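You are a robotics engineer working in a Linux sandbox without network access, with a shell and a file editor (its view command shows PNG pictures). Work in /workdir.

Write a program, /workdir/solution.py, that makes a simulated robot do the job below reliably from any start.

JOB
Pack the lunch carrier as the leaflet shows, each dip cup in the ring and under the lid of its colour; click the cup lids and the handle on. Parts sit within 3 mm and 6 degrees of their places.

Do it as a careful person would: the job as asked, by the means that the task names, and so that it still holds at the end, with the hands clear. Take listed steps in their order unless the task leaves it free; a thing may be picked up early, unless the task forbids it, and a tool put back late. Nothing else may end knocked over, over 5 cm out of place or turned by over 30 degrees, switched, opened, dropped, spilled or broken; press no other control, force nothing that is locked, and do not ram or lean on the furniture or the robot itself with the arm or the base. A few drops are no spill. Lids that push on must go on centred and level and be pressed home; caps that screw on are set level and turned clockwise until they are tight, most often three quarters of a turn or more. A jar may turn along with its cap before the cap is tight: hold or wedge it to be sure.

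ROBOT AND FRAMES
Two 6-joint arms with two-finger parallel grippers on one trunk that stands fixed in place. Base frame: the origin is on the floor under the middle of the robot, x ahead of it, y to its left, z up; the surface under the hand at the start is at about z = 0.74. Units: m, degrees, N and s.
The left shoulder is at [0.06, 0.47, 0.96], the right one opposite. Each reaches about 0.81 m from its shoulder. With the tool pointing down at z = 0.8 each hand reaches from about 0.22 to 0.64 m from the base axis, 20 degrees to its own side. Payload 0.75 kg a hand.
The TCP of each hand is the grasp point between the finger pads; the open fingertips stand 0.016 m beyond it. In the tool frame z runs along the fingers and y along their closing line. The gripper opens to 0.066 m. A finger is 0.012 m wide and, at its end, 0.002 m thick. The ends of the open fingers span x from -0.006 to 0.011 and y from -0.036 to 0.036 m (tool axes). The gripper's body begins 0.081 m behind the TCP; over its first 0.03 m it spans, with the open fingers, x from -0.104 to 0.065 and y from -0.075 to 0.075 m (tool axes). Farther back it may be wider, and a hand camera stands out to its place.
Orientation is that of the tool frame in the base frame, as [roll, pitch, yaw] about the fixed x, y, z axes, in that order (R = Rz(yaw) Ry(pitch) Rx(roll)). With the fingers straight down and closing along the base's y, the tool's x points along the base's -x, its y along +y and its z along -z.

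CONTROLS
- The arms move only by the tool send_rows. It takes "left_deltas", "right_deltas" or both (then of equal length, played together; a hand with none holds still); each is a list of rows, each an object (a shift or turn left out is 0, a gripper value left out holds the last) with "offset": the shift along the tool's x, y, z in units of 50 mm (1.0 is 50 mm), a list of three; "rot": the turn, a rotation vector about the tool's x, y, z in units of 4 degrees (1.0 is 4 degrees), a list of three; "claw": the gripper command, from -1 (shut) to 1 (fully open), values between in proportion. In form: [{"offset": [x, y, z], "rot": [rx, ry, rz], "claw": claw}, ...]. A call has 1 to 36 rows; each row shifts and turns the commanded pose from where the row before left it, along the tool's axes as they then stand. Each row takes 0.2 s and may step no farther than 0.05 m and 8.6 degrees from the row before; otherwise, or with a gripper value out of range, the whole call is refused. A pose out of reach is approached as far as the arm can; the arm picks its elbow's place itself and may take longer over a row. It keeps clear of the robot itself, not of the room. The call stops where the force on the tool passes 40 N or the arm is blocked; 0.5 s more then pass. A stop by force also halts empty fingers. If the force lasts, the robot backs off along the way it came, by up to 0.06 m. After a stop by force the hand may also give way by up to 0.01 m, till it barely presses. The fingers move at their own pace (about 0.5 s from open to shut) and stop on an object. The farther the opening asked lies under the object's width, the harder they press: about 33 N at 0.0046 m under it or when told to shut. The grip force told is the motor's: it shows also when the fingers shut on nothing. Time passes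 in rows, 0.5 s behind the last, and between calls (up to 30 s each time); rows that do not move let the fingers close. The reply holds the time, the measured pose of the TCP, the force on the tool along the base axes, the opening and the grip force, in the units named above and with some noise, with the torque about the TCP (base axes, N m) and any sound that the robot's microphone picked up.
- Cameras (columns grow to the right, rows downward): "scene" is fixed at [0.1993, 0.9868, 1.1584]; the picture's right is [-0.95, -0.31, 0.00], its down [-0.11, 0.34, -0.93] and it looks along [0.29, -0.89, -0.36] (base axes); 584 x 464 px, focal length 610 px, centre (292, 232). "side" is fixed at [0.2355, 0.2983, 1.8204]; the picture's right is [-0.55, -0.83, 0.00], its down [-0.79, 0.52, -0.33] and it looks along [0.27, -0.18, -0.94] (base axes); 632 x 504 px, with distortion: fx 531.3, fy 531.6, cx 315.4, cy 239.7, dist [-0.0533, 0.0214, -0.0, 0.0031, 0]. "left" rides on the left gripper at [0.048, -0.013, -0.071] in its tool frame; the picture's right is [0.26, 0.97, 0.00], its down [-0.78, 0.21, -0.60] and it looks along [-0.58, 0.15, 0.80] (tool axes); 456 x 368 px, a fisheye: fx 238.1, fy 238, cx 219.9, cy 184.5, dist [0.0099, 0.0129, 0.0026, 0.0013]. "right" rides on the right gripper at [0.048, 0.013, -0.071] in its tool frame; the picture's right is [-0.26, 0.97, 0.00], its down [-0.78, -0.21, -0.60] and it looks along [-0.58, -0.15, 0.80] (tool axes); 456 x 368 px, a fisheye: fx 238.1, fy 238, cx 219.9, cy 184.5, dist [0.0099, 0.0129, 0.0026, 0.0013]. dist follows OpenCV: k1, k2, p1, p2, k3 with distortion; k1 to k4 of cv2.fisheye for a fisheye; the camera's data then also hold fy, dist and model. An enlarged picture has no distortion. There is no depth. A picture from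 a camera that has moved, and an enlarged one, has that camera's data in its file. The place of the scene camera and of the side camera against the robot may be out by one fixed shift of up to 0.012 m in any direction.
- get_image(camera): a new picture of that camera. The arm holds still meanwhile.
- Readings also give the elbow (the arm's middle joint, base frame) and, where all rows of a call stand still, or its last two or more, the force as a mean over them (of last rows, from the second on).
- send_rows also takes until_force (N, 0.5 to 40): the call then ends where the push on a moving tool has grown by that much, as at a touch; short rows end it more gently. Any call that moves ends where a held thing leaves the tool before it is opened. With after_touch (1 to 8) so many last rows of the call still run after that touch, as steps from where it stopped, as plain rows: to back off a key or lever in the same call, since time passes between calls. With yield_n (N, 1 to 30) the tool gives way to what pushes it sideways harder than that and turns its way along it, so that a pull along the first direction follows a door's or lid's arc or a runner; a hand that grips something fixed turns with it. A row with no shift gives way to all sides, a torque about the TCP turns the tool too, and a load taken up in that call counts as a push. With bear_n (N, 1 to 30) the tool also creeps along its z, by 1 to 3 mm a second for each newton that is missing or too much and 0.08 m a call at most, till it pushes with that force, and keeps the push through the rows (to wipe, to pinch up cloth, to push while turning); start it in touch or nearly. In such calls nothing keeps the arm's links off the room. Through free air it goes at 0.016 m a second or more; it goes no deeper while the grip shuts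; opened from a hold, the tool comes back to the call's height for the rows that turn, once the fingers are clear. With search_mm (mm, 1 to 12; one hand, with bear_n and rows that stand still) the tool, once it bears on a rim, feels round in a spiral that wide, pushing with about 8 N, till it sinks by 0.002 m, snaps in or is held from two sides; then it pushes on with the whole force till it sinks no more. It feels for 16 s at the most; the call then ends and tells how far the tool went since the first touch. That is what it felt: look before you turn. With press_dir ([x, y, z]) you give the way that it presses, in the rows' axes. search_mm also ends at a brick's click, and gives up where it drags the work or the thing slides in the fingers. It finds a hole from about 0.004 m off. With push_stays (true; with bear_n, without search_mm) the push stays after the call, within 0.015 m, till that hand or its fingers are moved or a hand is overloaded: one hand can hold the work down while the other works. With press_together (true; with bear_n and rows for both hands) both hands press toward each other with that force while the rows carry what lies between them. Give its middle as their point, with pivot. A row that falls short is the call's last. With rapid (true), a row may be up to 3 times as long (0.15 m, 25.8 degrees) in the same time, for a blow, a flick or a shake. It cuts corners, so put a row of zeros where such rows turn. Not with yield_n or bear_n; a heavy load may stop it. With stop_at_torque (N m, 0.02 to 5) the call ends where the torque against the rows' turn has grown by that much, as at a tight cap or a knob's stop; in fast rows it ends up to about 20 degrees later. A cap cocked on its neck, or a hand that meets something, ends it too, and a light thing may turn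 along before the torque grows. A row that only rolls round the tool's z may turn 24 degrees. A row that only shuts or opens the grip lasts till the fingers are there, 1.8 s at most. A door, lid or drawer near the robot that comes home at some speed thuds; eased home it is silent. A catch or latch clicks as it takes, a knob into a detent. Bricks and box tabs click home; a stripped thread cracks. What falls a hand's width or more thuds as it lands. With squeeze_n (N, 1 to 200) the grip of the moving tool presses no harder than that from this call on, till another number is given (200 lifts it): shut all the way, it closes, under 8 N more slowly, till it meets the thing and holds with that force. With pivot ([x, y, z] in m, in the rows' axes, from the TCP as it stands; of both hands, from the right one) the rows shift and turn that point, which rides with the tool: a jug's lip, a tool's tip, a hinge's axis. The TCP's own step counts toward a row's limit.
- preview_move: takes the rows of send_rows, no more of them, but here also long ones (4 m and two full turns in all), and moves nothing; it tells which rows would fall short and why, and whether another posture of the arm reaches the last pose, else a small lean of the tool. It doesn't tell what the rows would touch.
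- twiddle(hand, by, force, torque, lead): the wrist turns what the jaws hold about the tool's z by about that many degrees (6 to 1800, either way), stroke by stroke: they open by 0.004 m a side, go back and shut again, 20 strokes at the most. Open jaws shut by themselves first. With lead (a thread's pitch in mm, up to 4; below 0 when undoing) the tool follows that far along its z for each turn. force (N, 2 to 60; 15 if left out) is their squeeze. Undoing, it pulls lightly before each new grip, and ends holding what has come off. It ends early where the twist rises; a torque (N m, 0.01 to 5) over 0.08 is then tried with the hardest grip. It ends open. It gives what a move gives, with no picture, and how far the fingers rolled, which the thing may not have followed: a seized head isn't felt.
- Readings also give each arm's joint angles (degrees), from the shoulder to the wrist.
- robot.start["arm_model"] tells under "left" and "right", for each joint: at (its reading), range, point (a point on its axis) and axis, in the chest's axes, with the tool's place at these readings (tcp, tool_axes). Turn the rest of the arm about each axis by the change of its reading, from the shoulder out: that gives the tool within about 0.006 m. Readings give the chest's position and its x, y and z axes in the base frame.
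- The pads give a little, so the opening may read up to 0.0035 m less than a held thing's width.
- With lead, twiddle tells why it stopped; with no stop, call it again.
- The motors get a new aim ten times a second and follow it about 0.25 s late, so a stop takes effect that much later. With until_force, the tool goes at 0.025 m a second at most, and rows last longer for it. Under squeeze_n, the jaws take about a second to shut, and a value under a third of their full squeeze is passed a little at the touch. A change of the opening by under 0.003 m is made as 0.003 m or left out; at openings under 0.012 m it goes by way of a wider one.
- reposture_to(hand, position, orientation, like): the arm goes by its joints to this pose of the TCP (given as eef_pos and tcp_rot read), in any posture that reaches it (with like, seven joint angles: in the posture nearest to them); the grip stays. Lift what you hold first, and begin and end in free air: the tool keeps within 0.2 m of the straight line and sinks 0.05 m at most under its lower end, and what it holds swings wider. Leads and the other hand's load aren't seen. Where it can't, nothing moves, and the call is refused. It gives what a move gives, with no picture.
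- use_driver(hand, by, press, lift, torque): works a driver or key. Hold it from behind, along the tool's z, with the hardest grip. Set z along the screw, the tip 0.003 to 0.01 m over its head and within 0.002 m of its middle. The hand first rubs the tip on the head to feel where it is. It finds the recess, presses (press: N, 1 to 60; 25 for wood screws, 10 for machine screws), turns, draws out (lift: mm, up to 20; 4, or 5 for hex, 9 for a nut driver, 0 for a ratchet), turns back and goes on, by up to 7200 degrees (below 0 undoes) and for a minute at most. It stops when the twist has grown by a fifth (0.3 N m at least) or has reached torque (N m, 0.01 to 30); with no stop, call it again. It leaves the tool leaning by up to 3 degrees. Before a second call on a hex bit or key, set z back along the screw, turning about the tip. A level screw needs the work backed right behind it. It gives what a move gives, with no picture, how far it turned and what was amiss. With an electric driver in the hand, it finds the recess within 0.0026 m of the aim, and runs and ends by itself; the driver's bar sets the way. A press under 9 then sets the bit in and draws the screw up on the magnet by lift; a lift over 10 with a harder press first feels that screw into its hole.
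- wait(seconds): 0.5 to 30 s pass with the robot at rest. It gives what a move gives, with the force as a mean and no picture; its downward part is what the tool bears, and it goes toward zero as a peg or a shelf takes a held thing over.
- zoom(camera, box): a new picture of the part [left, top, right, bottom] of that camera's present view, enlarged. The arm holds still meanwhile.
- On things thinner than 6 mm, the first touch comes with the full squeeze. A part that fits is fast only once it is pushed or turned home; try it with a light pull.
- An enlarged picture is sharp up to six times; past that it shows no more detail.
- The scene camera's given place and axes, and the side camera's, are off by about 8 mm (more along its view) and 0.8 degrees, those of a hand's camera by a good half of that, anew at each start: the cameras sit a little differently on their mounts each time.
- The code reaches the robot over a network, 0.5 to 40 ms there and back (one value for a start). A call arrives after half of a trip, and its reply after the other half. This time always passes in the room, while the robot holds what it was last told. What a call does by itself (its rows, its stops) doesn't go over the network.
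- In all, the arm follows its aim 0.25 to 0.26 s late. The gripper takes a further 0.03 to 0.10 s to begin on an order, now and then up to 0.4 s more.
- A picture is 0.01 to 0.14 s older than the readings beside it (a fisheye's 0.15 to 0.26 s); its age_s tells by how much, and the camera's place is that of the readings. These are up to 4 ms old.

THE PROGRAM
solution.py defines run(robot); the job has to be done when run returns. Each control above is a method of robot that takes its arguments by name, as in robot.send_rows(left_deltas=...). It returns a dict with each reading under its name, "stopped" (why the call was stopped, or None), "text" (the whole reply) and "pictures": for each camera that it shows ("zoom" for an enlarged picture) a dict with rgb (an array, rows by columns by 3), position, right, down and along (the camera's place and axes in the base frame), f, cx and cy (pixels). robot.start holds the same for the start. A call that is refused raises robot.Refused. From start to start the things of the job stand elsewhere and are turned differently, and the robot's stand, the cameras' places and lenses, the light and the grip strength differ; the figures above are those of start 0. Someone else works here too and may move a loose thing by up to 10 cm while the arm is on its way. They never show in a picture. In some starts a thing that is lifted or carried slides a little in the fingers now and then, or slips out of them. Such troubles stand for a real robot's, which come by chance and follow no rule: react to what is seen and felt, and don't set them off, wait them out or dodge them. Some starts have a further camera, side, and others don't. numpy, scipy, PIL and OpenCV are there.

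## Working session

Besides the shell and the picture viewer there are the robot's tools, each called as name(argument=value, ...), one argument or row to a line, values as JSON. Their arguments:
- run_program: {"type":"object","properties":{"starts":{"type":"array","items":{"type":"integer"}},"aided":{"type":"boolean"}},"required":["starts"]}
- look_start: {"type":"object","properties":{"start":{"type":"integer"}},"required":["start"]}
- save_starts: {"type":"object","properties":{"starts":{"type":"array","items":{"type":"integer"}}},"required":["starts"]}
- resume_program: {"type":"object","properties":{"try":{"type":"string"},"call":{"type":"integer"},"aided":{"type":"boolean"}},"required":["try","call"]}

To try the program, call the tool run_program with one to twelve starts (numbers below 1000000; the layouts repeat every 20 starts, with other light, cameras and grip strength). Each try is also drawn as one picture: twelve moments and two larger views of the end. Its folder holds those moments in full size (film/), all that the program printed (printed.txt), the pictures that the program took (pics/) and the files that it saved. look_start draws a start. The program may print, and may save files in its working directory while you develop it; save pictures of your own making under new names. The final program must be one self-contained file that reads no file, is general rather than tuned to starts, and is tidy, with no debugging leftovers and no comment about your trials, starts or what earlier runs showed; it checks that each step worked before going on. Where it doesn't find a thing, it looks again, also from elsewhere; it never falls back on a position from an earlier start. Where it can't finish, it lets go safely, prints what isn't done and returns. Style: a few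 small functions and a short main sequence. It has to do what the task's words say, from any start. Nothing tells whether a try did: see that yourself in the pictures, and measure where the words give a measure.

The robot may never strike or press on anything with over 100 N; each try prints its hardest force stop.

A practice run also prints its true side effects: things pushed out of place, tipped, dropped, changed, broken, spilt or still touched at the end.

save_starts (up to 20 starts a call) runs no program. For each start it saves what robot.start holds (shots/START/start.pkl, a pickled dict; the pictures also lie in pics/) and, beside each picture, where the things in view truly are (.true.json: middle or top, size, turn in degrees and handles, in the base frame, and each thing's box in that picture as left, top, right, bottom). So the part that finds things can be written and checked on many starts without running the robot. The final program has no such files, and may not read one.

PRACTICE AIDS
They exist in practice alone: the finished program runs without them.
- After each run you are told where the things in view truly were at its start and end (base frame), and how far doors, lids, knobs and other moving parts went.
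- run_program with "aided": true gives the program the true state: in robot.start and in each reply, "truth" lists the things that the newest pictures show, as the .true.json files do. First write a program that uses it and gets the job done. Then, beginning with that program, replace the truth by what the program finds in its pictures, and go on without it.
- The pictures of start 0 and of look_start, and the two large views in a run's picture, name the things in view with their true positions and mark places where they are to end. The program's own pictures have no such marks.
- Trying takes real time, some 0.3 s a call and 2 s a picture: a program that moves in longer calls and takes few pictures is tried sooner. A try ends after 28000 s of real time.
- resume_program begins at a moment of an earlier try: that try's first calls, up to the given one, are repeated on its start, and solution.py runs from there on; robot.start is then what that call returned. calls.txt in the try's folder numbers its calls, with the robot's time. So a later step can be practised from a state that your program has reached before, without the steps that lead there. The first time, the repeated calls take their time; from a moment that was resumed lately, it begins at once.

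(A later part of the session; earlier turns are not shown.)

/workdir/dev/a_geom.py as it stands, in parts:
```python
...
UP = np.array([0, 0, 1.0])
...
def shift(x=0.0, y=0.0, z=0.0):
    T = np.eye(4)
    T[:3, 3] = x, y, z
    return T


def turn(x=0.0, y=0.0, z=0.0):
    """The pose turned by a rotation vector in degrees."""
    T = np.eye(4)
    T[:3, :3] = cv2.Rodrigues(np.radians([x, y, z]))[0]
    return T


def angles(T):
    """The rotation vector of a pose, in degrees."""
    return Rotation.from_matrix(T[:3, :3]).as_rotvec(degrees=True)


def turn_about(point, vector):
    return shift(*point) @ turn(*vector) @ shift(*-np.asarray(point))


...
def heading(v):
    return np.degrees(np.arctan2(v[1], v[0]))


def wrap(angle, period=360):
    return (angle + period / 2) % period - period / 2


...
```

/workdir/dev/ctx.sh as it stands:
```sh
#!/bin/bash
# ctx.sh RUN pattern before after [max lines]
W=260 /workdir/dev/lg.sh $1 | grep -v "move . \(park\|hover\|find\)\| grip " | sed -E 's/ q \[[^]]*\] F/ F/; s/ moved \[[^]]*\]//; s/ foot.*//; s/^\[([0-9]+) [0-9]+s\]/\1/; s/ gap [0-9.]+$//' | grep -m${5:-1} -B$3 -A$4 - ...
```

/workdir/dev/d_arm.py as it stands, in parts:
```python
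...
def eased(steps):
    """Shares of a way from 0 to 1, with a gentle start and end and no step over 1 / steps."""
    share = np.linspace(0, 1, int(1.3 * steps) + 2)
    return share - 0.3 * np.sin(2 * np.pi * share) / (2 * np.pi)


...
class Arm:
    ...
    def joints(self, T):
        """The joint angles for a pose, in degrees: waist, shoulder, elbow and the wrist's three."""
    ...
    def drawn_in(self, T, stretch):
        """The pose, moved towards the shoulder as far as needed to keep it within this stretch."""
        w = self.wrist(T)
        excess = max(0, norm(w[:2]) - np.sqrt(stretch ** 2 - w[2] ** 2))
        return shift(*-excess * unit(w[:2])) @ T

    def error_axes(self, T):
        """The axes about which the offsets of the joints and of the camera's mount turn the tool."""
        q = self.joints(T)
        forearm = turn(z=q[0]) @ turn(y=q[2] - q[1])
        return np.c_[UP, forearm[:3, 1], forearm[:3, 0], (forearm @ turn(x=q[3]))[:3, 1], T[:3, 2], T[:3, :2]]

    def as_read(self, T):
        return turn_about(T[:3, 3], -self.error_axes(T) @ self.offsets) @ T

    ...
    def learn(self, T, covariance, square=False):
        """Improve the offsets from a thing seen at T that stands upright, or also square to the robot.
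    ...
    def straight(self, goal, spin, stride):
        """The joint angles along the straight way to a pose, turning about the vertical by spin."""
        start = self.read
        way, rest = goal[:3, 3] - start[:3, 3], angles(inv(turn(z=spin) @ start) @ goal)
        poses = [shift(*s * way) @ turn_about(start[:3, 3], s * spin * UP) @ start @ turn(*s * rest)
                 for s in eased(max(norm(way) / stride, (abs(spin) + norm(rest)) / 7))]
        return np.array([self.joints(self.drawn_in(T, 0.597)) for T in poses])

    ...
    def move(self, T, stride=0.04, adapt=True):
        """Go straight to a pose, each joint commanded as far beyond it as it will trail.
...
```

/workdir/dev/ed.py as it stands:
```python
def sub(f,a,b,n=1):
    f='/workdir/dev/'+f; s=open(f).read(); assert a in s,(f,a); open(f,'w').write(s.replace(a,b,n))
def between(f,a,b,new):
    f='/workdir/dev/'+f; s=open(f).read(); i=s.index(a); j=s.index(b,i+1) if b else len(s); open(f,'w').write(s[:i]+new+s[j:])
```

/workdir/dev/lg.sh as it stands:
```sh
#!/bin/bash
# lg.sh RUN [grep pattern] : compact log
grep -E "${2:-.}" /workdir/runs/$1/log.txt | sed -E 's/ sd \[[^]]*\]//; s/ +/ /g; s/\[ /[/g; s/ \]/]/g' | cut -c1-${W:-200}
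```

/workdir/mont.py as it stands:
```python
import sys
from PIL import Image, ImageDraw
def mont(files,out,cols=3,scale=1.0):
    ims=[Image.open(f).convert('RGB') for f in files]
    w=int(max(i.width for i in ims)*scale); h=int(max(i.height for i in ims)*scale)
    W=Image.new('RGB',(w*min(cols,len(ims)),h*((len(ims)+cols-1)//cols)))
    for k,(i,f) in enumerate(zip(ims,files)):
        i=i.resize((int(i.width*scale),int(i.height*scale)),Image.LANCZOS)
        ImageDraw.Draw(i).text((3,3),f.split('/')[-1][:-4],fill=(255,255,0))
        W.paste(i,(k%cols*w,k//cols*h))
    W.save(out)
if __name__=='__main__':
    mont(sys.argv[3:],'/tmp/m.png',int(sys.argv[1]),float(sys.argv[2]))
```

View /workdir/runs/046_start66/film.png

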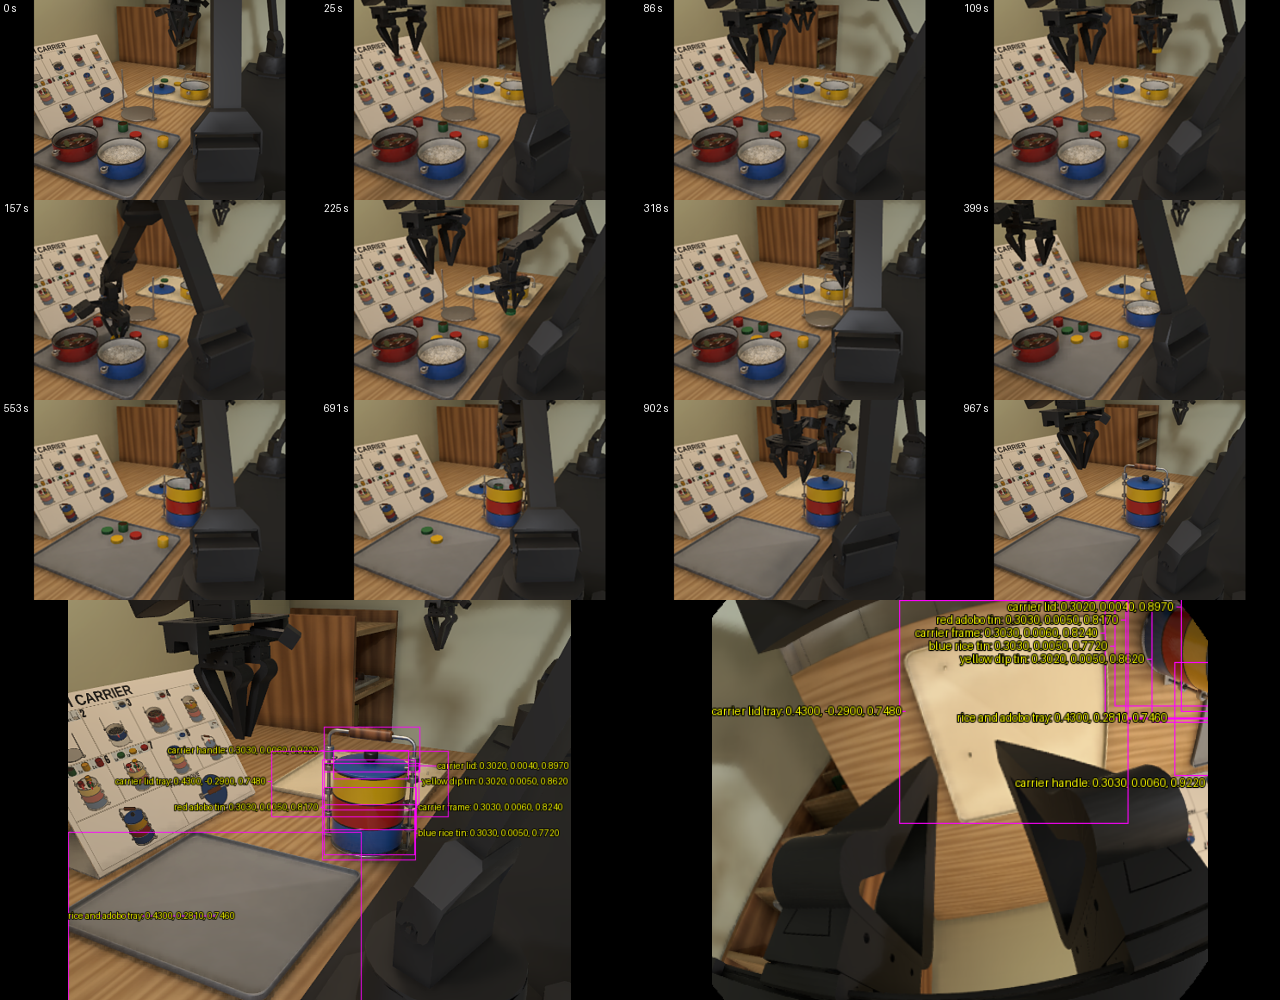

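run_program(
  starts=[72,73,74,75,76,77,78,79,80,81,82,83],
  aided=true,
)

```text
start 72: the program ran to its end; ended at 861 s after 561 calls; force stops 0; side effects: baon frame is still touched; picture: runs/047_start72/film.png
truly, at the start (base frame, m): carrier frame middle [0.576, 0.058, 0.824], turned -19.0 degrees; blue rice tin middle [0.45, 0.38, 0.769], turned -90.0 degrees; red adobo tin middle [0.61, 0.38, 0.769], turned -90.0 degrees; yellow dip tin middle [0.45, -0.195, 0.769], turned -90.0 degrees; red dip cup middle [0.649, 0.258, 0.757], turned 17.0 degrees; yellow dip cup middle [0.408, 0.212, 0.757], turned 56.0 degrees; green dip cup middle [0.565, 0.235, 0.757], turned -90.0 degrees; carrier lid middle [0.592, -0.217, 0.759], turned 0.0 degrees; red cup lid middle [0.509, 0.201, 0.749], turned -86.0 degrees; yellow cup lid middle [0.595, -0.338, 0.749], turned -90.0 degrees; green cup lid middle [0.655, -0.315, 0.749], turned -90.0 degrees; carrier handle middle [0.475, -0.34, 0.775], turned 0.0 degrees; carrier lid tray middle [0.53, -0.24, 0.748], turned -90.0 degrees; rice and adobo tray middle [0.53, 0.33, 0.746], turned -90.0 degrees
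truly, at the end (base frame, m): carrier frame middle [0.272, 0.069, 0.81], turned 12.0 degrees; blue rice tin middle [0.45, 0.38, 0.769], turned -90.0 degrees; red adobo tin middle [0.61, 0.38, 0.769], turned -90.0 degrees; yellow dip tin middle [0.45, -0.195, 0.769], turned -90.0 degrees; red dip cup middle [0.649, 0.258, 0.757], turned 17.0 degrees; yellow dip cup middle [0.408, 0.212, 0.757], turned 56.0 degrees; green dip cup middle [0.565, 0.235, 0.757], turned -90.0 degrees; carrier lid middle [0.592, -0.217, 0.759], turned 0.0 degrees; red cup lid middle [0.509, 0.201, 0.749], turned -86.0 degrees; yellow cup lid middle [0.497, 0.272, 0.749], turned 153.0 degrees; green cup lid middle [0.4, 0.268, 0.749], turned 76.0 degrees; carrier handle middle [0.475, -0.34, 0.775], turned 0.0 degrees; rice and adobo tray middle [0.53, 0.33, 0.746], turned -90.0 degrees; carrier lid tray middle [0.53, -0.24, 0.748], turned -90.0 degrees
Trouble: the green cap has moved.
Trouble: the left arm stopped: stopped in row 7 (left hand): the held thing left the tool; the commanded pose is now the measured one.
Trouble: the frame was not found.
Trouble: the frame was not found.
Trouble: the frame was not found.
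Trouble: the frame was not found.
Trouble: the frame was not found.
Trouble: the frame was not found.
NOT DONE 1 ['frame']

start 73: the program ran to its end; ended at 926 s after 605 calls; force stops 0; side effects: none; picture: runs/047_start73/film.png
truly, at the start (base frame, m): carrier frame middle [0.437, 0.11, 0.824], turned 0.0 degrees; blue rice tin middle [0.4, 0.48, 0.769], turned -90.0 degrees; red adobo tin middle [0.56, 0.48, 0.769], turned -90.0 degrees; yellow dip tin middle [0.4, -0.095, 0.769], turned -90.0 degrees; red dip cup middle [0.615, 0.295, 0.757], turned -10.0 degrees; yellow dip cup middle [0.359, 0.303, 0.757], turned -171.0 degrees; green dip cup middle [0.435, 0.25, 0.754], turned -4.0 degrees; carrier lid middle [0.56, -0.09, 0.759], turned -90.0 degrees; red cup lid middle [0.441, 0.353, 0.749], turned 17.0 degrees; yellow cup lid middle [0.545, -0.238, 0.749], turned -90.0 degrees; green cup lid middle [0.622, -0.224, 0.749], turned 51.0 degrees; carrier handle middle [0.362, -0.225, 0.755], turned 180.0 degrees; carrier lid tray middle [0.48, -0.14, 0.748], turned -90.0 degrees
truly, at the end (base frame, m): carrier frame middle [0.365, 0.104, 0.824], turned 1.0 degrees; blue rice tin middle [0.365, 0.103, 0.772], turned -179.0 degrees; red adobo tin middle [0.365, 0.104, 0.817], turned -179.0 degrees; yellow dip tin middle [0.366, 0.104, 0.862], turned 1.0 degrees; red dip cup middle [0.337, 0.086, 0.858], turned -119.0 degrees; yellow dip cup middle [0.366, 0.137, 0.858], turned -25.0 degrees; green dip cup middle [0.396, 0.087, 0.858], turned 16.0 degrees; carrier lid middle [0.365, 0.104, 0.898], turned -56.0 degrees; red cup lid middle [0.337, 0.086, 0.871], turned 151.0 degrees; yellow cup lid middle [0.366,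 0.137, 0.871], turned -14.0 degrees; green cup lid middle [0.396, 0.087, 0.871], turned 107.0 degrees; carrier handle middle [0.365, 0.104, 0.922], turned -179.0 degrees; rice and adobo tray middle [0.48, 0.43, 0.746], turned -90.0 degrees; carrier lid tray middle [0.48, -0.14, 0.748], turned -90.0 degrees

start 74: the program ran to its end; ended at 911 s after 582 calls; force stops 0; side effects: none; picture: runs/047_start74/film.png
truly, at the start (base frame, m): carrier frame middle [0.512, 0.129, 0.824], turned 17.0 degrees; blue rice tin middle [0.361, 0.509, 0.769], turned 69.0 degrees; red adobo tin middle [0.561, 0.469, 0.769], turned -179.0 degrees; yellow dip tin middle [0.4, -0.095, 0.769], turned -90.0 degrees; red dip cup middle [0.593, 0.365, 0.757], turned 12.0 degrees; yellow dip cup middle [0.332, 0.329, 0.757], turned -64.0 degrees; green dip cup middle [0.493, 0.34, 0.757], turned -90.0 degrees; carrier lid middle [0.56, -0.09, 0.759], turned -90.0 degrees; red cup lid middle [0.412, 0.365, 0.749], turned -82.0 degrees; yellow cup lid middle [0.563, -0.261, 0.749], turned 111.0 degrees; green cup lid middle [0.618, -0.231, 0.749], turned -168.0 degrees; carrier handle middle [0.403, -0.219, 0.753], turned -170.0 degrees; carrier lid tray middle [0.48, -0.14, 0.748], turned -90.0 degrees; rice and adobo tray middle [0.458, 0.436, 0.746], turned -90.0 degrees
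truly, at the end (base frame, m): carrier frame middle [0.339, 0.117, 0.824], turned 4.0 degrees; blue rice tin middle [0.34, 0.117, 0.772], turned 4.0 degrees; red adobo tin middle [0.34, 0.117, 0.817], turned -176.0 degrees; yellow dip tin middle [0.34, 0.116, 0.862], turned 4.0 degrees; red dip cup middle [0.312, 0.097, 0.858], turned -128.0 degrees; yellow dip cup middle [0.337, 0.15, 0.858], turned 39.0 degrees; green dip cup middle [0.371, 0.101, 0.858], turned -115.0 degrees; carrier lid middle [0.339, 0.117, 0.897], turned -58.0 degrees; red cup lid middle [0.312, 0.097, 0.871], turned 50.0 degrees; yellow cup lid middle [0.337, 0.15, 0.871], turned -123.0 degrees; green cup lid middle [0.371, 0.101, 0.871], turned 107.0 degrees; carrier handle middle [0.339, 0.117, 0.922], turned -176.0 degrees; rice and adobo tray middle [0.458, 0.436, 0.746], turned -90.0 degrees; carrier lid tray middle [0.48, -0.14, 0.748], turned -90.0 degrees
Trouble: the right arm stopped: stopped in row 7 (right hand): the held thing left the tool; the commanded pose is now the measured one.

start 75: the program ran to its end; ended at 967 s after 600 calls; force stops 0; side effects: none; picture: runs/047_start75/film.png
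truly, at the start (base frame, m): carrier frame middle [0.409, 0.072, 0.824], turned 16.0 degrees; blue rice tin middle [0.35, 0.43, 0.769], turned -90.0 degrees; red adobo tin middle [0.51, 0.43, 0.769], turned -90.0 degrees; yellow dip tin middle [0.35, -0.145, 0.769], turned -90.0 degrees; red dip cup middle [0.548, 0.3, 0.757], turned -29.0 degrees; yellow dip cup middle [0.33, 0.285, 0.757], turned -90.0 degrees; green dip cup middle [0.465, 0.285, 0.757], turned -90.0 degrees; carrier lid middle [0.51, -0.14, 0.759], turned -90.0 degrees; red cup lid middle [0.397, 0.285, 0.749], turned -90.0 degrees; yellow cup lid middle [0.5, -0.365, 0.745], turned -63.0 degrees; green cup lid middle [0.553, -0.28, 0.749], turned -102.0 degrees; carrier handle middle [0.379, -0.298, 0.755], turned 110.0 degrees; carrier lid tray middle [0.43, -0.19, 0.748], turned -90.0 degrees
truly, at the end (base frame, m): carrier frame middle [0.303, 0.082, 0.824], turned 2.0 degrees; blue rice tin middle [0.303, 0.082, 0.772], turned -178.0 degrees; red adobo tin middle [0.303, 0.082, 0.817], turned -178.0 degrees; yellow dip tin middle [0.304, 0.082, 0.862], turned 2.0 degrees; red dip cup middle [0.275, 0.064, 0.858], turned -166.0 degrees; yellow dip cup middle [0.303, 0.116, 0.858], turned 18.0 degrees; green dip cup middle [0.334, 0.066, 0.858], turned -98.0 degrees; carrier lid middle [0.303, 0.083, 0.897], turned -58.0 degrees; red cup lid middle [0.275, 0.064, 0.871], turned -118.0 degrees; yellow cup lid middle [0.303, 0.116, 0.871], turned -58.0 degrees; green cup lid middle [0.334, 0.066, 0.871], turned -163.0 degrees; carrier handle middle [0.303, 0.082, 0.922], turned -178.0 degrees; rice and adobo tray middle [0.43, 0.38, 0.746], turned -90.0 degrees; carrier lid tray middle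 [0.43, -0.19, 0.748], turned -90.0 degrees
Trouble: the yellow cap has moved.

start 76: the program ran to its end; ended at 882 s after 578 calls; force stops 0; side effects: none; picture: runs/047_start76/film.png
truly, at the start (base frame, m): carrier frame middle [0.455, 0.089, 0.824], turned 102.0 degrees; blue rice tin middle [0.45, 0.43, 0.769], turned -90.0 degrees; red adobo tin middle [0.61, 0.43, 0.769], turned -90.0 degrees; yellow dip tin middle [0.45, -0.145, 0.769], turned -90.0 degrees; red dip cup middle [0.654, 0.274, 0.757], turned -110.0 degrees; yellow dip cup middle [0.43, 0.285, 0.757], turned -90.0 degrees; green dip cup middle [0.565, 0.285, 0.757], turned -90.0 degrees; carrier lid middle [0.61, -0.14, 0.759], turned -90.0 degrees; red cup lid middle [0.497, 0.285, 0.749], turned -90.0 degrees; yellow cup lid middle [0.546, -0.372, 0.745], turned 178.0 degrees; green cup lid middle [0.641, -0.296, 0.749], turned 156.0 degrees; carrier handle middle [0.475, -0.29, 0.775], turned 0.0 degrees; carrier lid tray middle [0.53, -0.19, 0.748], turned -90.0 degrees; rice and adobo tray middle [0.53, 0.38, 0.746], turned -90.0 degrees
truly, at the end (base frame, m): carrier frame middle [0.403, 0.064, 0.824], turned -180.0 degrees; blue rice tin middle [0.404, 0.064, 0.772], turned -180.0 degrees; red adobo tin middle [0.403, 0.065, 0.817], turned -180.0 degrees; yellow dip tin middle [0.403, 0.064, 0.862], turned 0.0 degrees; red dip cup middle [0.373, 0.047, 0.858], turned 103.0 degrees; yellow dip cup middle [0.402, 0.098, 0.858], turned 32.0 degrees; green dip cup middle [0.433, 0.046, 0.858], turned -109.0 degrees; carrier lid middle [0.403, 0.064, 0.897], turned -59.0 degrees; red cup lid middle [0.373, 0.047, 0.871], turned -124.0 degrees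; yellow cup lid middle [0.402, 0.098, 0.871], turned 92.0 degrees; green cup lid middle [0.433, 0.046, 0.871], turned -167.0 degrees; carrier handle middle [0.403, 0.064, 0.922], turned 0.0 degrees; rice and adobo tray middle [0.531, 0.378, 0.746], turned -90.0 degrees; carrier lid tray middle [0.53, -0.19, 0.748], turned -90.0 degrees

start 77: the program ran to its end; ended at 1213 s after 754 calls; force stops 0; side effects: none; picture: runs/047_start77/film.png
truly, at the start (base frame, m): carrier frame middle [0.502, 0.078, 0.824], turned 87.0 degrees; blue rice tin middle [0.35, 0.43, 0.769], turned -90.0 degrees; red adobo tin middle [0.51, 0.43, 0.769], turned -90.0 degrees; yellow dip tin middle [0.35, -0.145, 0.769], turned -90.0 degrees; red dip cup middle [0.562, 0.259, 0.757], turned 136.0 degrees; yellow dip cup middle [0.33, 0.285, 0.757], turned -90.0 degrees; green dip cup middle [0.457, 0.269, 0.757], turned -87.0 degrees; carrier lid middle [0.51, -0.14, 0.759], turned -90.0 degrees; red cup lid middle [0.396, 0.255, 0.749], turned -41.0 degrees; yellow cup lid middle [0.502, -0.263, 0.749], turned -22.0 degrees; green cup lid middle [0.576, -0.27, 0.749], turned 108.0 degrees; carrier handle middle [0.375, -0.29, 0.775], turned 0.0 degrees; carrier lid tray middle [0.43, -0.19, 0.748], turned -90.0 degrees; rice and adobo tray middle [0.43, 0.38, 0.746], turned -90.0 degrees; lunch carrier leaflet middle [0.72, 0.094, 0.873], turned -90.0 degrees
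truly, at the end (base frame, m): carrier frame middle [0.305, 0.073, 0.824], turned -174.0 degrees; blue rice tin middle [0.305, 0.073, 0.772], turned -174.0 degrees; red adobo tin middle [0.305, 0.073, 0.817], turned -174.0 degrees; yellow dip tin middle [0.306, 0.073, 0.862], turned 6.0 degrees; red dip cup middle [0.278, 0.053, 0.858], turned -43.0 degrees; yellow dip cup middle [0.302, 0.106, 0.858], turned 10.0 degrees; green dip cup middle [0.337, 0.059, 0.858], turned 151.0 degrees; carrier lid middle [0.306, 0.074, 0.897], turned -55.0 degrees; red cup lid middle [0.278, 0.053, 0.871], turned -71.0 degrees; yellow cup lid middle [0.302, 0.106, 0.871], turned 106.0 degrees; green cup lid middle [0.337, 0.059, 0.871], turned -77.0 degrees; carrier handle middle [0.305, 0.073, 0.922], turned 6.0 degrees; rice and adobo tray middle [0.433, 0.38, 0.746], turned -90.0 degrees; carrier lid tray middle [0.43, -0.19, 0.748], turned -90.0 degrees
Trouble: the yellow cap has moved.
Trouble: the left arm stopped: stopped in row 6 (left hand): the held thing left the tool; the commanded pose is now the measured one.
Trouble: the left arm stopped: stopped in row 8 (left hand): the held thing left the tool; the commanded pose is now the measured one.
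Trouble: the red cap does not slip into place.
Trouble: the yellow cap is not where it was.

start 78: the program ran to its end; ended at 871 s after 573 calls; force stops 0; side effects: none; picture: runs/047_start78/film.png
truly, at the start (base frame, m): carrier frame middle [0.371, 0.036, 0.824], turned 81.0 degrees; blue rice tin middle [0.35, 0.38, 0.769], turned -90.0 degrees; red adobo tin middle [0.51, 0.38, 0.769], turned -90.0 degrees; yellow dip tin middle [0.35, -0.195, 0.769], turned -90.0 degrees; red dip cup middle [0.569, 0.221, 0.757], turned 5.0 degrees; yellow dip cup middle [0.33, 0.235, 0.757], turned -90.0 degrees; green dip cup middle [0.465, 0.235, 0.757], turned -90.0 degrees; carrier lid middle [0.5, -0.184, 0.759], turned 80.0 degrees; red cup lid middle [0.397, 0.235, 0.749], turned -90.0 degrees; yellow cup lid middle [0.526, -0.424, 0.745], turned 98.0 degrees; green cup lid middle [0.555, -0.315, 0.749], turned -90.0 degrees; carrier handle middle [0.325, -0.359, 0.773], turned -136.0 degrees; carrier lid tray middle [0.43, -0.24, 0.748], turned -90.0 degrees; rice and adobo tray middle [0.43, 0.33, 0.746], turned -90.0 degrees; lunch carrier leaflet middle [0.714, 0.055, 0.873], turned -91.0 degrees
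truly, at the end (base frame, m): carrier frame middle [0.302, 0.029, 0.824], turned -177.0 degrees; blue rice tin middle [0.302, 0.028, 0.772], turned -177.0 degrees; red adobo tin middle [0.302, 0.029, 0.817], turned -177.0 degrees; yellow dip tin middle [0.303, 0.029, 0.862], turned 3.0 degrees; red dip cup middle [0.275, 0.011, 0.858], turned -152.0 degrees; yellow dip cup middle [0.302, 0.062, 0.858], turned 39.0 degrees; green dip cup middle [0.334, 0.013, 0.858], turned -92.0 degrees; carrier lid middle [0.303, 0.029, 0.897], turned 115.0 degrees; red cup lid middle [0.275, 0.011, 0.871], turned -106.0 degrees; yellow cup lid middle [0.302, 0.062, 0.871], turned 11.0 degrees; green cup lid middle [0.334, 0.013, 0.871], turned -118.0 degrees; carrier handle middle [0.302, 0.029, 0.922], turned 3.0 degrees; rice and adobo tray middle [0.428, 0.33, 0.746], turned -90.0 degrees; carrier lid tray middle [0.43, -0.24, 0.748], turned -90.0 degrees

start 79: the program ran to its end; ended at 944 s after 584 calls; force stops 0; side effects: none; picture: runs/047_start79/film.png
truly, at the start (base frame, m): carrier frame middle [0.463, 0.194, 0.824], turned 142.0 degrees; blue rice tin middle [0.35, 0.53, 0.769], turned -90.0 degrees; red adobo tin middle [0.51, 0.53, 0.769], turned -90.0 degrees; yellow dip tin middle [0.35, -0.045, 0.769], turned -90.0 degrees; red dip cup middle [0.558, 0.39, 0.757], turned -58.0 degrees; yellow dip cup middle [0.291, 0.399, 0.757], turned 162.0 degrees; green dip cup middle [0.465, 0.385, 0.757], turned -90.0 degrees; carrier lid middle [0.51, -0.04, 0.759], turned -90.0 degrees; red cup lid middle [0.383, 0.354, 0.749], turned 1.0 degrees; yellow cup lid middle [0.518, -0.142, 0.749], turned 18.0 degrees; green cup lid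 middle [0.563, -0.213, 0.749], turned -64.0 degrees; carrier handle middle [0.351, -0.165, 0.753], turned 175.0 degrees; rice and adobo tray middle [0.43, 0.48, 0.746], turned -90.0 degrees; carrier lid tray middle [0.43, -0.09, 0.748], turned -90.0 degrees; lunch carrier leaflet middle [0.724, 0.184, 0.873], turned -88.0 degrees
truly, at the end (base frame, m): carrier frame middle [0.303, 0.165, 0.824], turned -179.0 degrees; blue rice tin middle [0.303, 0.165, 0.772], turned -179.0 degrees; red adobo tin middle [0.303, 0.165, 0.817], turned -179.0 degrees; yellow dip tin middle [0.302, 0.164, 0.862], turned -179.0 degrees; red dip cup middle [0.332, 0.181, 0.858], turned -43.0 degrees; yellow dip cup middle [0.303, 0.13, 0.858], turned 44.0 degrees; green dip cup middle [0.273, 0.18, 0.858], turned 45.0 degrees; carrier lid middle [0.303, 0.165, 0.897], turned -90.0 degrees; red cup lid middle [0.332, 0.181, 0.871], turned -43.0 degrees; yellow cup lid middle [0.303, 0.13, 0.871], turned 138.0 degrees; green cup lid middle [0.273, 0.18, 0.871], turned -3.0 degrees; carrier handle middle [0.303, 0.165, 0.922], turned -179.0 degrees; rice and adobo tray middle [0.43, 0.48, 0.746], turned -90.0 degrees; carrier lid tray middle [0.43, -0.09, 0.748], turned -90.0 degrees
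Trouble: the yellow cap has moved.

start 80: the program ran to its end; ended at 922 s after 588 calls; force stops 0; side effects: none; picture: runs/047_start80/film.png
truly, at the start (base frame, m): carrier frame middle [0.491, 0.145, 0.824], turned -114.0 degrees; blue rice tin middle [0.45, 0.48, 0.769], turned -90.0 degrees; red adobo tin middle [0.61, 0.48, 0.769], turned -90.0 degrees; yellow dip tin middle [0.433, -0.064, 0.769], turned 90.0 degrees; red dip cup middle [0.631, 0.297, 0.757], turned 140.0 degrees; yellow dip cup middle [0.386, 0.337, 0.757], turned 89.0 degrees; green dip cup middle [0.558, 0.357, 0.757], turned 140.0 degrees; carrier lid middle [0.595, -0.09, 0.759], turned 1.0 degrees; red cup lid middle [0.453, 0.353, 0.749], turned 71.0 degrees; yellow cup lid middle [0.6, -0.322, 0.745], turned 6.0 degrees; green cup lid middle [0.673, -0.237, 0.749], turned -16.0 degrees; carrier handle middle [0.475, -0.24, 0.775], turned 0.0 degrees; carrier lid tray middle [0.53, -0.14, 0.748], turned -90.0 degrees
truly, at the end (base frame, m): carrier frame middle [0.402, 0.116, 0.824], turned 7.0 degrees; blue rice tin middle [0.402, 0.115, 0.772], turned -173.0 degrees; red adobo tin middle [0.402, 0.116, 0.817], turned -174.0 degrees; yellow dip tin middle [0.403, 0.117, 0.862], turned -173.0 degrees; red dip cup middle [0.43, 0.137, 0.858], turned -137.0 degrees; yellow dip cup middle [0.407, 0.082, 0.858], turned -15.0 degrees; green dip cup middle [0.371, 0.129, 0.858], turned -59.0 degrees; carrier lid middle [0.402, 0.118, 0.897], turned 56.0 degrees; red cup lid middle [0.43, 0.137, 0.871], turned 24.0 degrees; yellow cup lid middle [0.407, 0.082, 0.871], turned 7.0 degrees; green cup lid middle [0.371, 0.129, 0.871], turned -134.0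 degrees; carrier handle middle [0.402, 0.116, 0.922], turned 7.0 degrees; rice and adobo tray middle [0.534, 0.43, 0.746], turned -90.0 degrees

start 81: the program ran to its end; ended at 960 s after 590 calls; force stops 0; side effects: none; picture: runs/047_start81/film.png
truly, at the start (base frame, m): carrier frame middle [0.486, 0.112, 0.824], turned -5.0 degrees; blue rice tin middle [0.35, 0.43, 0.769], turned -90.0 degrees; red adobo tin middle [0.51, 0.43, 0.769], turned -90.0 degrees; yellow dip tin middle [0.333, -0.108, 0.769], turned -84.0 degrees; red dip cup middle [0.572, 0.309, 0.757], turned 117.0 degrees; yellow dip cup middle [0.322, 0.306, 0.757], turned -108.0 degrees; green dip cup middle [0.465, 0.285, 0.757], turned -90.0 degrees; carrier lid middle [0.508, -0.125, 0.759], turned 84.0 degrees; red cup lid middle [0.397, 0.285, 0.749], turned -90.0 degrees; yellow cup lid middle [0.426, -0.373, 0.745], turned -71.0 degrees; green cup lid middle [0.543, -0.248, 0.749], turned -170.0 degrees; carrier handle middle [0.339, -0.294, 0.755], turned 118.0 degrees; carrier lid tray middle [0.43, -0.19, 0.748], turned -90.0 degrees
truly, at the end (base frame, m): carrier frame middle [0.301, 0.073, 0.824], turned -1.0 degrees; blue rice tin middle [0.301, 0.073, 0.772], turned 179.0 degrees; red adobo tin middle [0.3, 0.073, 0.817], turned 179.0 degrees; yellow dip tin middle [0.301, 0.074, 0.862], turned -1.0 degrees; red dip cup middle [0.27, 0.057, 0.858], turned -23.0 degrees; yellow dip cup middle [0.301, 0.108, 0.858], turned 9.0 degrees; green dip cup middle [0.33, 0.057, 0.858], turned -96.0 degrees; carrier lid middle [0.3, 0.074, 0.899], turned 96.0 degrees; red cup lid middle [0.27, 0.057, 0.871], turned -120.0 degrees; yellow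 cup lid middle [0.301, 0.108, 0.871], turned -104.0 degrees; green cup lid middle [0.33, 0.057, 0.871], turned 162.0 degrees; carrier handle middle [0.301, 0.073, 0.922], turned 179.0 degrees; rice and adobo tray middle [0.431, 0.379, 0.746], turned -90.0 degrees; carrier lid tray middle [0.43, -0.19, 0.748], turned -90.0 degrees

start 82: the program ran to its end; ended at 1058 s after 616 calls; force stops 0; side effects: baon dips on the floor; picture: runs/047_start82/film.png
truly, at the start (base frame, m): carrier frame middle [0.455, 0.142, 0.824], turned -116.0 degrees; blue rice tin middle [0.427, 0.517, 0.769], turned 166.0 degrees; red adobo tin middle [0.61, 0.48, 0.769], turned -90.0 degrees; yellow dip tin middle [0.45, -0.095, 0.769], turned -90.0 degrees; red dip cup middle [0.725, 0.448, 0.754], turned 37.0 degrees; yellow dip cup middle [0.396, 0.341, 0.757], turned -180.0 degrees; green dip cup middle [0.565, 0.335, 0.757], turned -90.0 degrees; carrier lid middle [0.61, -0.09, 0.759], turned -90.0 degrees; red cup lid middle [0.496, 0.319, 0.749], turned -111.0 degrees; yellow cup lid middle [0.595, -0.238, 0.749], turned -90.0 degrees; green cup lid middle [0.65, -0.26, 0.749], turned 97.0 degrees; carrier handle middle [0.475, -0.24, 0.775], turned 0.0 degrees; carrier lid tray middle [0.53, -0.14, 0.748], turned -90.0 degrees; rice and adobo tray middle [0.53, 0.43, 0.746], turned -90.0 degrees
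truly, at the end (base frame, m): carrier frame middle [0.408, 0.125, 0.824], turned 3.0 degrees; blue rice tin middle [0.408, 0.125, 0.772], turned 4.0 degrees; red adobo tin middle [0.407, 0.124, 0.817], turned -177.0 degrees; yellow dip tin middle [0.399, -0.296, 0.025], turned -124.0 degrees; red dip cup middle [0.725, 0.448, 0.754], turned 37.0 degrees; yellow dip cup middle [0.398, 0.34, 0.757], turned -179.0 degrees; green dip cup middle [0.568, 0.335, 0.757], turned -90.0 degrees; carrier lid middle [0.61, -0.09, 0.759], turned -90.0 degrees; red cup lid middle [0.5, 0.318, 0.749], turned -111.0 degrees; yellow cup lid middle [0.47, 0.391, 0.749], turned -64.0 degrees; green cup lid middle [0.539, 0.39, 0.749], turned -30.0 degrees; carrier handle middle [0.475, -0.24, 0.775], turned 0.0 degrees; rice and adobo tray middle [0.534, 0.429, 0.746], turned -90.0 degrees
Trouble: the left arm stopped: stopped in row 7 (left hand): the held thing left the tool; the commanded pose is now the measured one.
Trouble: the yellow tin was not found.
Trouble: the yellow tin was not found.
Trouble: the yellow tin was not found.
Trouble: the yellow tin was not found.
Trouble: the yellow tin was not found.
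Trouble: the yellow tin was not found.
Trouble: the yellow tin was not found.
NOT DONE 4 ['yellow tin']

start 83: the program ran to its end; ended at 974 s after 637 calls; force stops 0; side effects: none; picture: runs/047_start83/film.png
truly, at the start (base frame, m): carrier frame middle [0.397, 0.097, 0.824], turned -55.0 degrees; blue rice tin middle [0.35, 0.43, 0.769], turned -90.0 degrees; red adobo tin middle [0.51, 0.43, 0.769], turned -90.0 degrees; yellow dip tin middle [0.335, -0.166, 0.769], turned 87.0 degrees; red dip cup middle [0.56, 0.29, 0.757], turned 3.0 degrees; yellow dip cup middle [0.287, 0.267, 0.757], turned -143.0 degrees; green dip cup middle [0.465, 0.285, 0.757], turned -90.0 degrees; carrier lid middle [0.52, -0.106, 0.759], turned -83.0 degrees; red cup lid middle [0.397, 0.285, 0.749], turned -90.0 degrees; yellow cup lid middle [0.435, -0.377, 0.745], turned -77.0 degrees; green cup lid middle [0.568, -0.298, 0.749], turned -79.0 degrees; carrier handle middle [0.375, -0.29, 0.775], turned 0.0 degrees; carrier lid tray middle [0.43, -0.19, 0.748], turned -90.0 degrees; rice and adobo tray middle [0.43, 0.38, 0.746], turned -90.0 degrees; lunch carrier leaflet middle [0.716, 0.064, 0.873], turned -89.0 degrees
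truly, at the end (base frame, m): carrier frame middle [0.308, 0.076, 0.824], turned 1.0 degrees; blue rice tin middle [0.308, 0.076, 0.772], turned -178.0 degrees; red adobo tin middle [0.309, 0.076, 0.817], turned -179.0 degrees; yellow dip tin middle [0.307, 0.076, 0.862], turned -179.0 degrees; red dip cup middle [0.336, 0.093, 0.858], turned 41.0 degrees; yellow dip cup middle [0.308, 0.041, 0.858], turned 137.0 degrees; green dip cup middle [0.277, 0.092, 0.858], turned 85.0 degrees; carrier lid middle [0.307, 0.075, 0.898], turned -68.0 degrees; red cup lid middle [0.336, 0.093, 0.871], turned 62.0 degrees; yellow cup lid middle [0.308, 0.041, 0.871], turned 135.0 degrees; green cup lid middle [0.277, 0.092, 0.871], turned 30.0 degrees; carrier handle middle [0.308, 0.076, 0.922], turned 1.0 degrees; rice and adobo tray middle [0.43, 0.38, 0.746], turned -90.0 degrees; carrier lid tray middle [0.43, -0.191, 0.748], turned -90.0 degrees
Trouble: the left arm stopped: stopped in row 6 (left hand): the held thing left the tool; the commanded pose is now the measured one.
Trouble: the lid does not sit well.
```

```bash
cd /workdir/dev; ./ctx.sh 047_start72 "held thing left" 6 8 1; echo; ./ctx.sh 047_start82 "held thing left" 9 8 1;  grep "plan yellow tin" ../runs/047_start82/log.txt; cd ..; ls runs/047_start72/film runs/047_start82/film; python mont.py 2 1 runs/047_start72/film/11_*.png runs/047_start82/film/11_*.png
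```

```text
182 move l pick_up to [525.3 122.7 933.2] miss [1. 0.7 -7.9] 0.9deg F [24.6 -10.7 0.3]
184 fit#44 pick_up<fetch frame q 0.75 [584.3 64. 749.6] yaw 160.4 lean [-0. 0.1] | true [576. 58. 824.] yaw -19.0 tilt 0
185 move l pick_up to [522.6 117.9 924.9] miss [0.5 0.2 -3.5] 0.5deg F [24.3 -11. -0.4]
186 move l pick_up to [514.7 95.8 892.5] miss [-0.3 0.6 0.8] 0.2deg F [4.4 -2. 3.8]
188 move l pick_up to [514.4 96.1 933.1] miss [-3. 2.4 -13.4] 1.8deg F [-0.1 0.6 -11.8]
189 move l set_down to [483.9 113.1 1020.] miss [1.1 0.7 -3.] 0.9deg F [0.4 -0.9 -11.2]
190 STOPPED stopped in row 7 (left hand): the held thing left the tool; the commanded pose is now the measured one
190 move l set_down to [323.6 75.5 1020.] miss [-2.7 1. 10.2] 1.2deg F [-6. 4.2 -4.4]
190 PRINT Trouble: the left arm stopped: stopped in row 7 (left hand): the held thing left the tool; the commanded pose is now the measured one. [' se
191 ANCHOR
194 ANCHOR
195 move l let_go to [321.7 106. 1070.6] miss [-4.4 0.6 12.2] 1.6deg F [-0.5 -1.4 -7.5]
197 ANCHOR
201 fit#45 examine<scan frame q 0.32 [310.4 71.9 739.2] yaw 90.8 lean [-0.4 -0.] | true [273. 69. 810.] yaw 12.0 tilt 27
202 fit#46 examine<scan blue tin q 0.76 [448.2 385.8 745.2] yaw 90.1 lean [-0.2 -0.] | true [450. 380. 769.] yaw -90.0 tilt 0

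239 plan yellow tin 0.2s left start [452.1 -98.2 744.] yaw 90.0 lean [-0. -0.] axis [-0.59, 0.0, -0.81] goal [408.3 121.5 837.2] yaw -177.5 lean [0. 0
244 fit#67 examine<pick_up yellow tin q 0.74 [447.8 -96.5 741.8] yaw 90.9 lean [-1.1 -1.5] | true [450. -95. 769.] yaw -90.0 tilt 0
245 move l pick_up to [387.1 -63.3 831.7] miss [-1.1 3. -4.2] 0.7deg F [-9.9 13.1 2.6]
247 fit#68 pick_up<fetch yellow tin q 0.70 [449.5 -99.7 744.] yaw 90.6 lean [-0.2 0.1] | true [450. -95. 769.] yaw -90.0 tilt 0
248 move l pick_up to [386.2 -79.2 812.1] miss [-0.5 -0.4 -1.8] 0.4deg F [-10.1 15.9 2.9]
249 move l pick_up to [386.4 -93.8 791.8] miss [0.9 -0.9 0.2] 0.4deg F [-11.1 15.7 3.9]
251 move l pick_up to [387.3 -95.8 832.2] miss [-0.8 1.2 -12.1] 1.3deg F [3.3 -4.5 -8.9]
252 SOUND heard 'thud'
252 HEARD heard: thud
stopped in row 7 (left hand): the held thing left the tool; the commanded pose is now th
252 STOPPED stopped in row 7 (left hand): the held thing left the tool; the commanded pose is now the measured one
252 move l lower_on to [371.2 -73.2 1020.] miss [1.1 -1.4 -18.9] 0.4deg F [-7.7 9.7 -4.6]
252 PRINT Trouble: the left arm stopped: stopped in row 7 (left hand): the held thing left the tool; the commanded pose is now the measured one. [' se
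253 ANCHOR
256 ANCHOR
257 move l let_go to [372.3 -47.2 1042.4] miss [1.6 -1.3 4.7] 0.5deg F [12.7 -16.9 3.4]
259 ANCHOR
303 PRINT Trouble: the yellow tin was not found. [' bench.survey()', ' self.locate(name)', " raise Failed(f'the {name} was not found')"]
[239 401s] plan yellow tin 0.2s left start [452.1 -98.2 744. ] yaw 90.0 lean [-0. -0.] axis [-0.59, 0.0, -0.81] goal [408.3 121.5 837.2] yaw -177.5 lean [0. 0.] clear 19 11
runs/047_start72/film:
00_0s.png
01_21s.png
02_71s.png
03_99s.png
04_147s.png
05_199s.png
06_277s.png
07_344s.png
08_479s.png
09_594s.png
10_779s.png
11_861s.png

runs/047_start82/film:
00_0s.png
01_36s.png
02_82s.png
03_113s.png
04_176s.png
05_245s.png
06_349s.png
07_487s.png
08_673s.png
09_787s.png
10_927s.png
11_1058s.png
```

View /tmp/m.png

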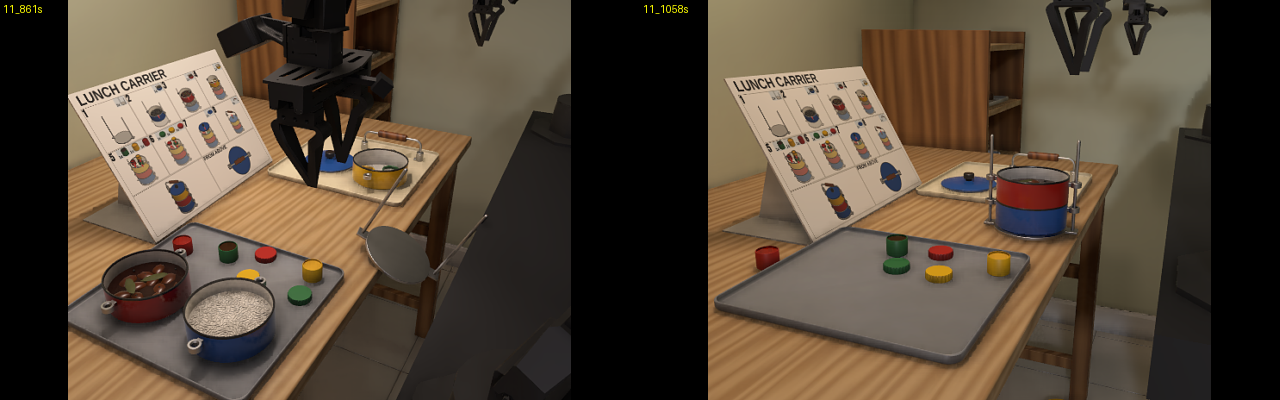

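```bash
cd /workdir/dev; mkdir -p bak047; cp [a-g]_*.py z_dbg.py bak047/; python - <<'E'
from ed import *
between('d_arm.py','''    @property
    def pose(self):''','    def learn(','''    def as_true(self, T):
        return turn_about(T[:3, 3], self.error_axes(T) @ self.offsets) @ T

    @property
    def pose(self):
        """Where the tool is thought to be."""
        return self.as_true(self.read)

''')
between('d_arm.py','    def straight(self','    def move(self','''    def straight(self, start, goal, spin, stride):
        """The joint angles along the straight way between two poses, turning about the vertical by spin."""
        way, rest = goal[:3, 3] - start[:3, 3], angles(inv(turn(z=spin) @ start) @ goal)
        poses = [shift(*s * way) @ turn_about(start[:3, 3], s * spin * UP) @ start @ turn(*s * rest)
                 for s in eased(max(norm(way) / stride, (abs(spin) + norm(rest)) / 7))]
        return np.array([self.joints(self.drawn_in(T, 0.597)) for T in poses])

    def path(self, start, goal, stride):
        """The joint angles between two poses: straight if the wrist can follow, or else joint by joint."""
        start, goal = self.as_read(start), self.as_read(goal)
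        spin = wrap(2 * heading(Rotation.from_matrix((goal @ inv(start))[:3, :3]).as_quat()[:1:-1]))
        ways = [self.straight(start, goal, s, stride) for s in (spin, spin - np.copysign(360, spin))]
        first, change = ways[0][0], ways[0][-1] - ways[0][0]
        ways = [q for q in ways if q[:, 4].max() < 124 and abs(q[:, [3, 5]]).max() < 175 and abs(np.diff(q, axis=0)).max() < 20]
        return min(ways, key=len, default=first + np.outer(eased(abs(change).max() / 4), change))

''')
E
grep -n "self.path\|above(" *.py | grep "^[a-g]_"; cat /tmp/p1.py; cat x_drop.py
```

```text
d_arm.py:154:        path = self.path(self.as_read(T), stride)
d_arm.py:163:    def above(self, T):
d_arm.py:171:                self.move(self.above(end))
f_plan.py:25:    if scrapes or not all(map(arm.reaches, (T, shift(z=lift) @ T, arm.above(T)))):
import sys,pickle; sys.path.insert(0,'/workdir')
import os; os.chdir('/tmp')
import solution as S
from solution import *
class R: start={}; Refused=Exception
for run,st in (('040_start49',5),('040_start49',1),('040_start43',5),('040_start44',1),('040_start45',8)):
  for name in ['red cap','green cup']:
    bench,k=restore(R,f'/workdir/runs/{run}/state{st}.pkl')
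    if name in bench.stack: continue
    part=PARTS[name]; bench.places[name]=bench.places[name]@upturned(part.height)
    for i in range(3):
        t=time.time(); arm=min(bench.arms,key=lambda a:norm(bench.places[name][:3,3]-a.shoulder))
        try: w=plan_turn(bench,arm,name)
        except Failed as e: print(run,st,e); break
        print(run,st,name,w[0].side,pz(w[2]),'->',pz(w[4]),w[4][2,2].round(1),f'{time.time()-t:.0f}s'); bench.places[name]=w[4]
        if not fallen(w[4]): break
def extra(bench):
    for name in NAMES:
        first=[1]
        def step(bench,name):
            if first:
                first.pop(); part=PARTS[name]
                spots=free_spots(bench,name,0.06,lambda s:abs(reach(bench.left,s)-0.38))[:600:15]
                goals=[spot@turn(z=a)@part.lying[0] for spot in spots for a in range(0,360,30)]
                way=plan(bench,name,goals,0.035)
                pick_up(bench,*way[:-1]); arm,goal=way[0],way[-1]
                over=turn_about(apply(goal,part.height/2*UP),np.cross(UP,goal[:3,2])*OVER[name[-3:]])@goal
                arm.travel(shift(z=0.08)@goal@inv(arm.held))
                arm.move(shift(z=0.07 if OVER[name[-3:]] else .02)@over@inv(arm.held))
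                arm.grip(OPEN); arm.robot.wait(seconds=1.0); raise Failed('dropped')
            log('AFTER',name,pz(bench.places[name]),tru(name))
        attempt(bench,step,name)
NAMES=['red cap','green cup','yellow cap','red cup']
OVER={'cap':25,'cup':0}
```

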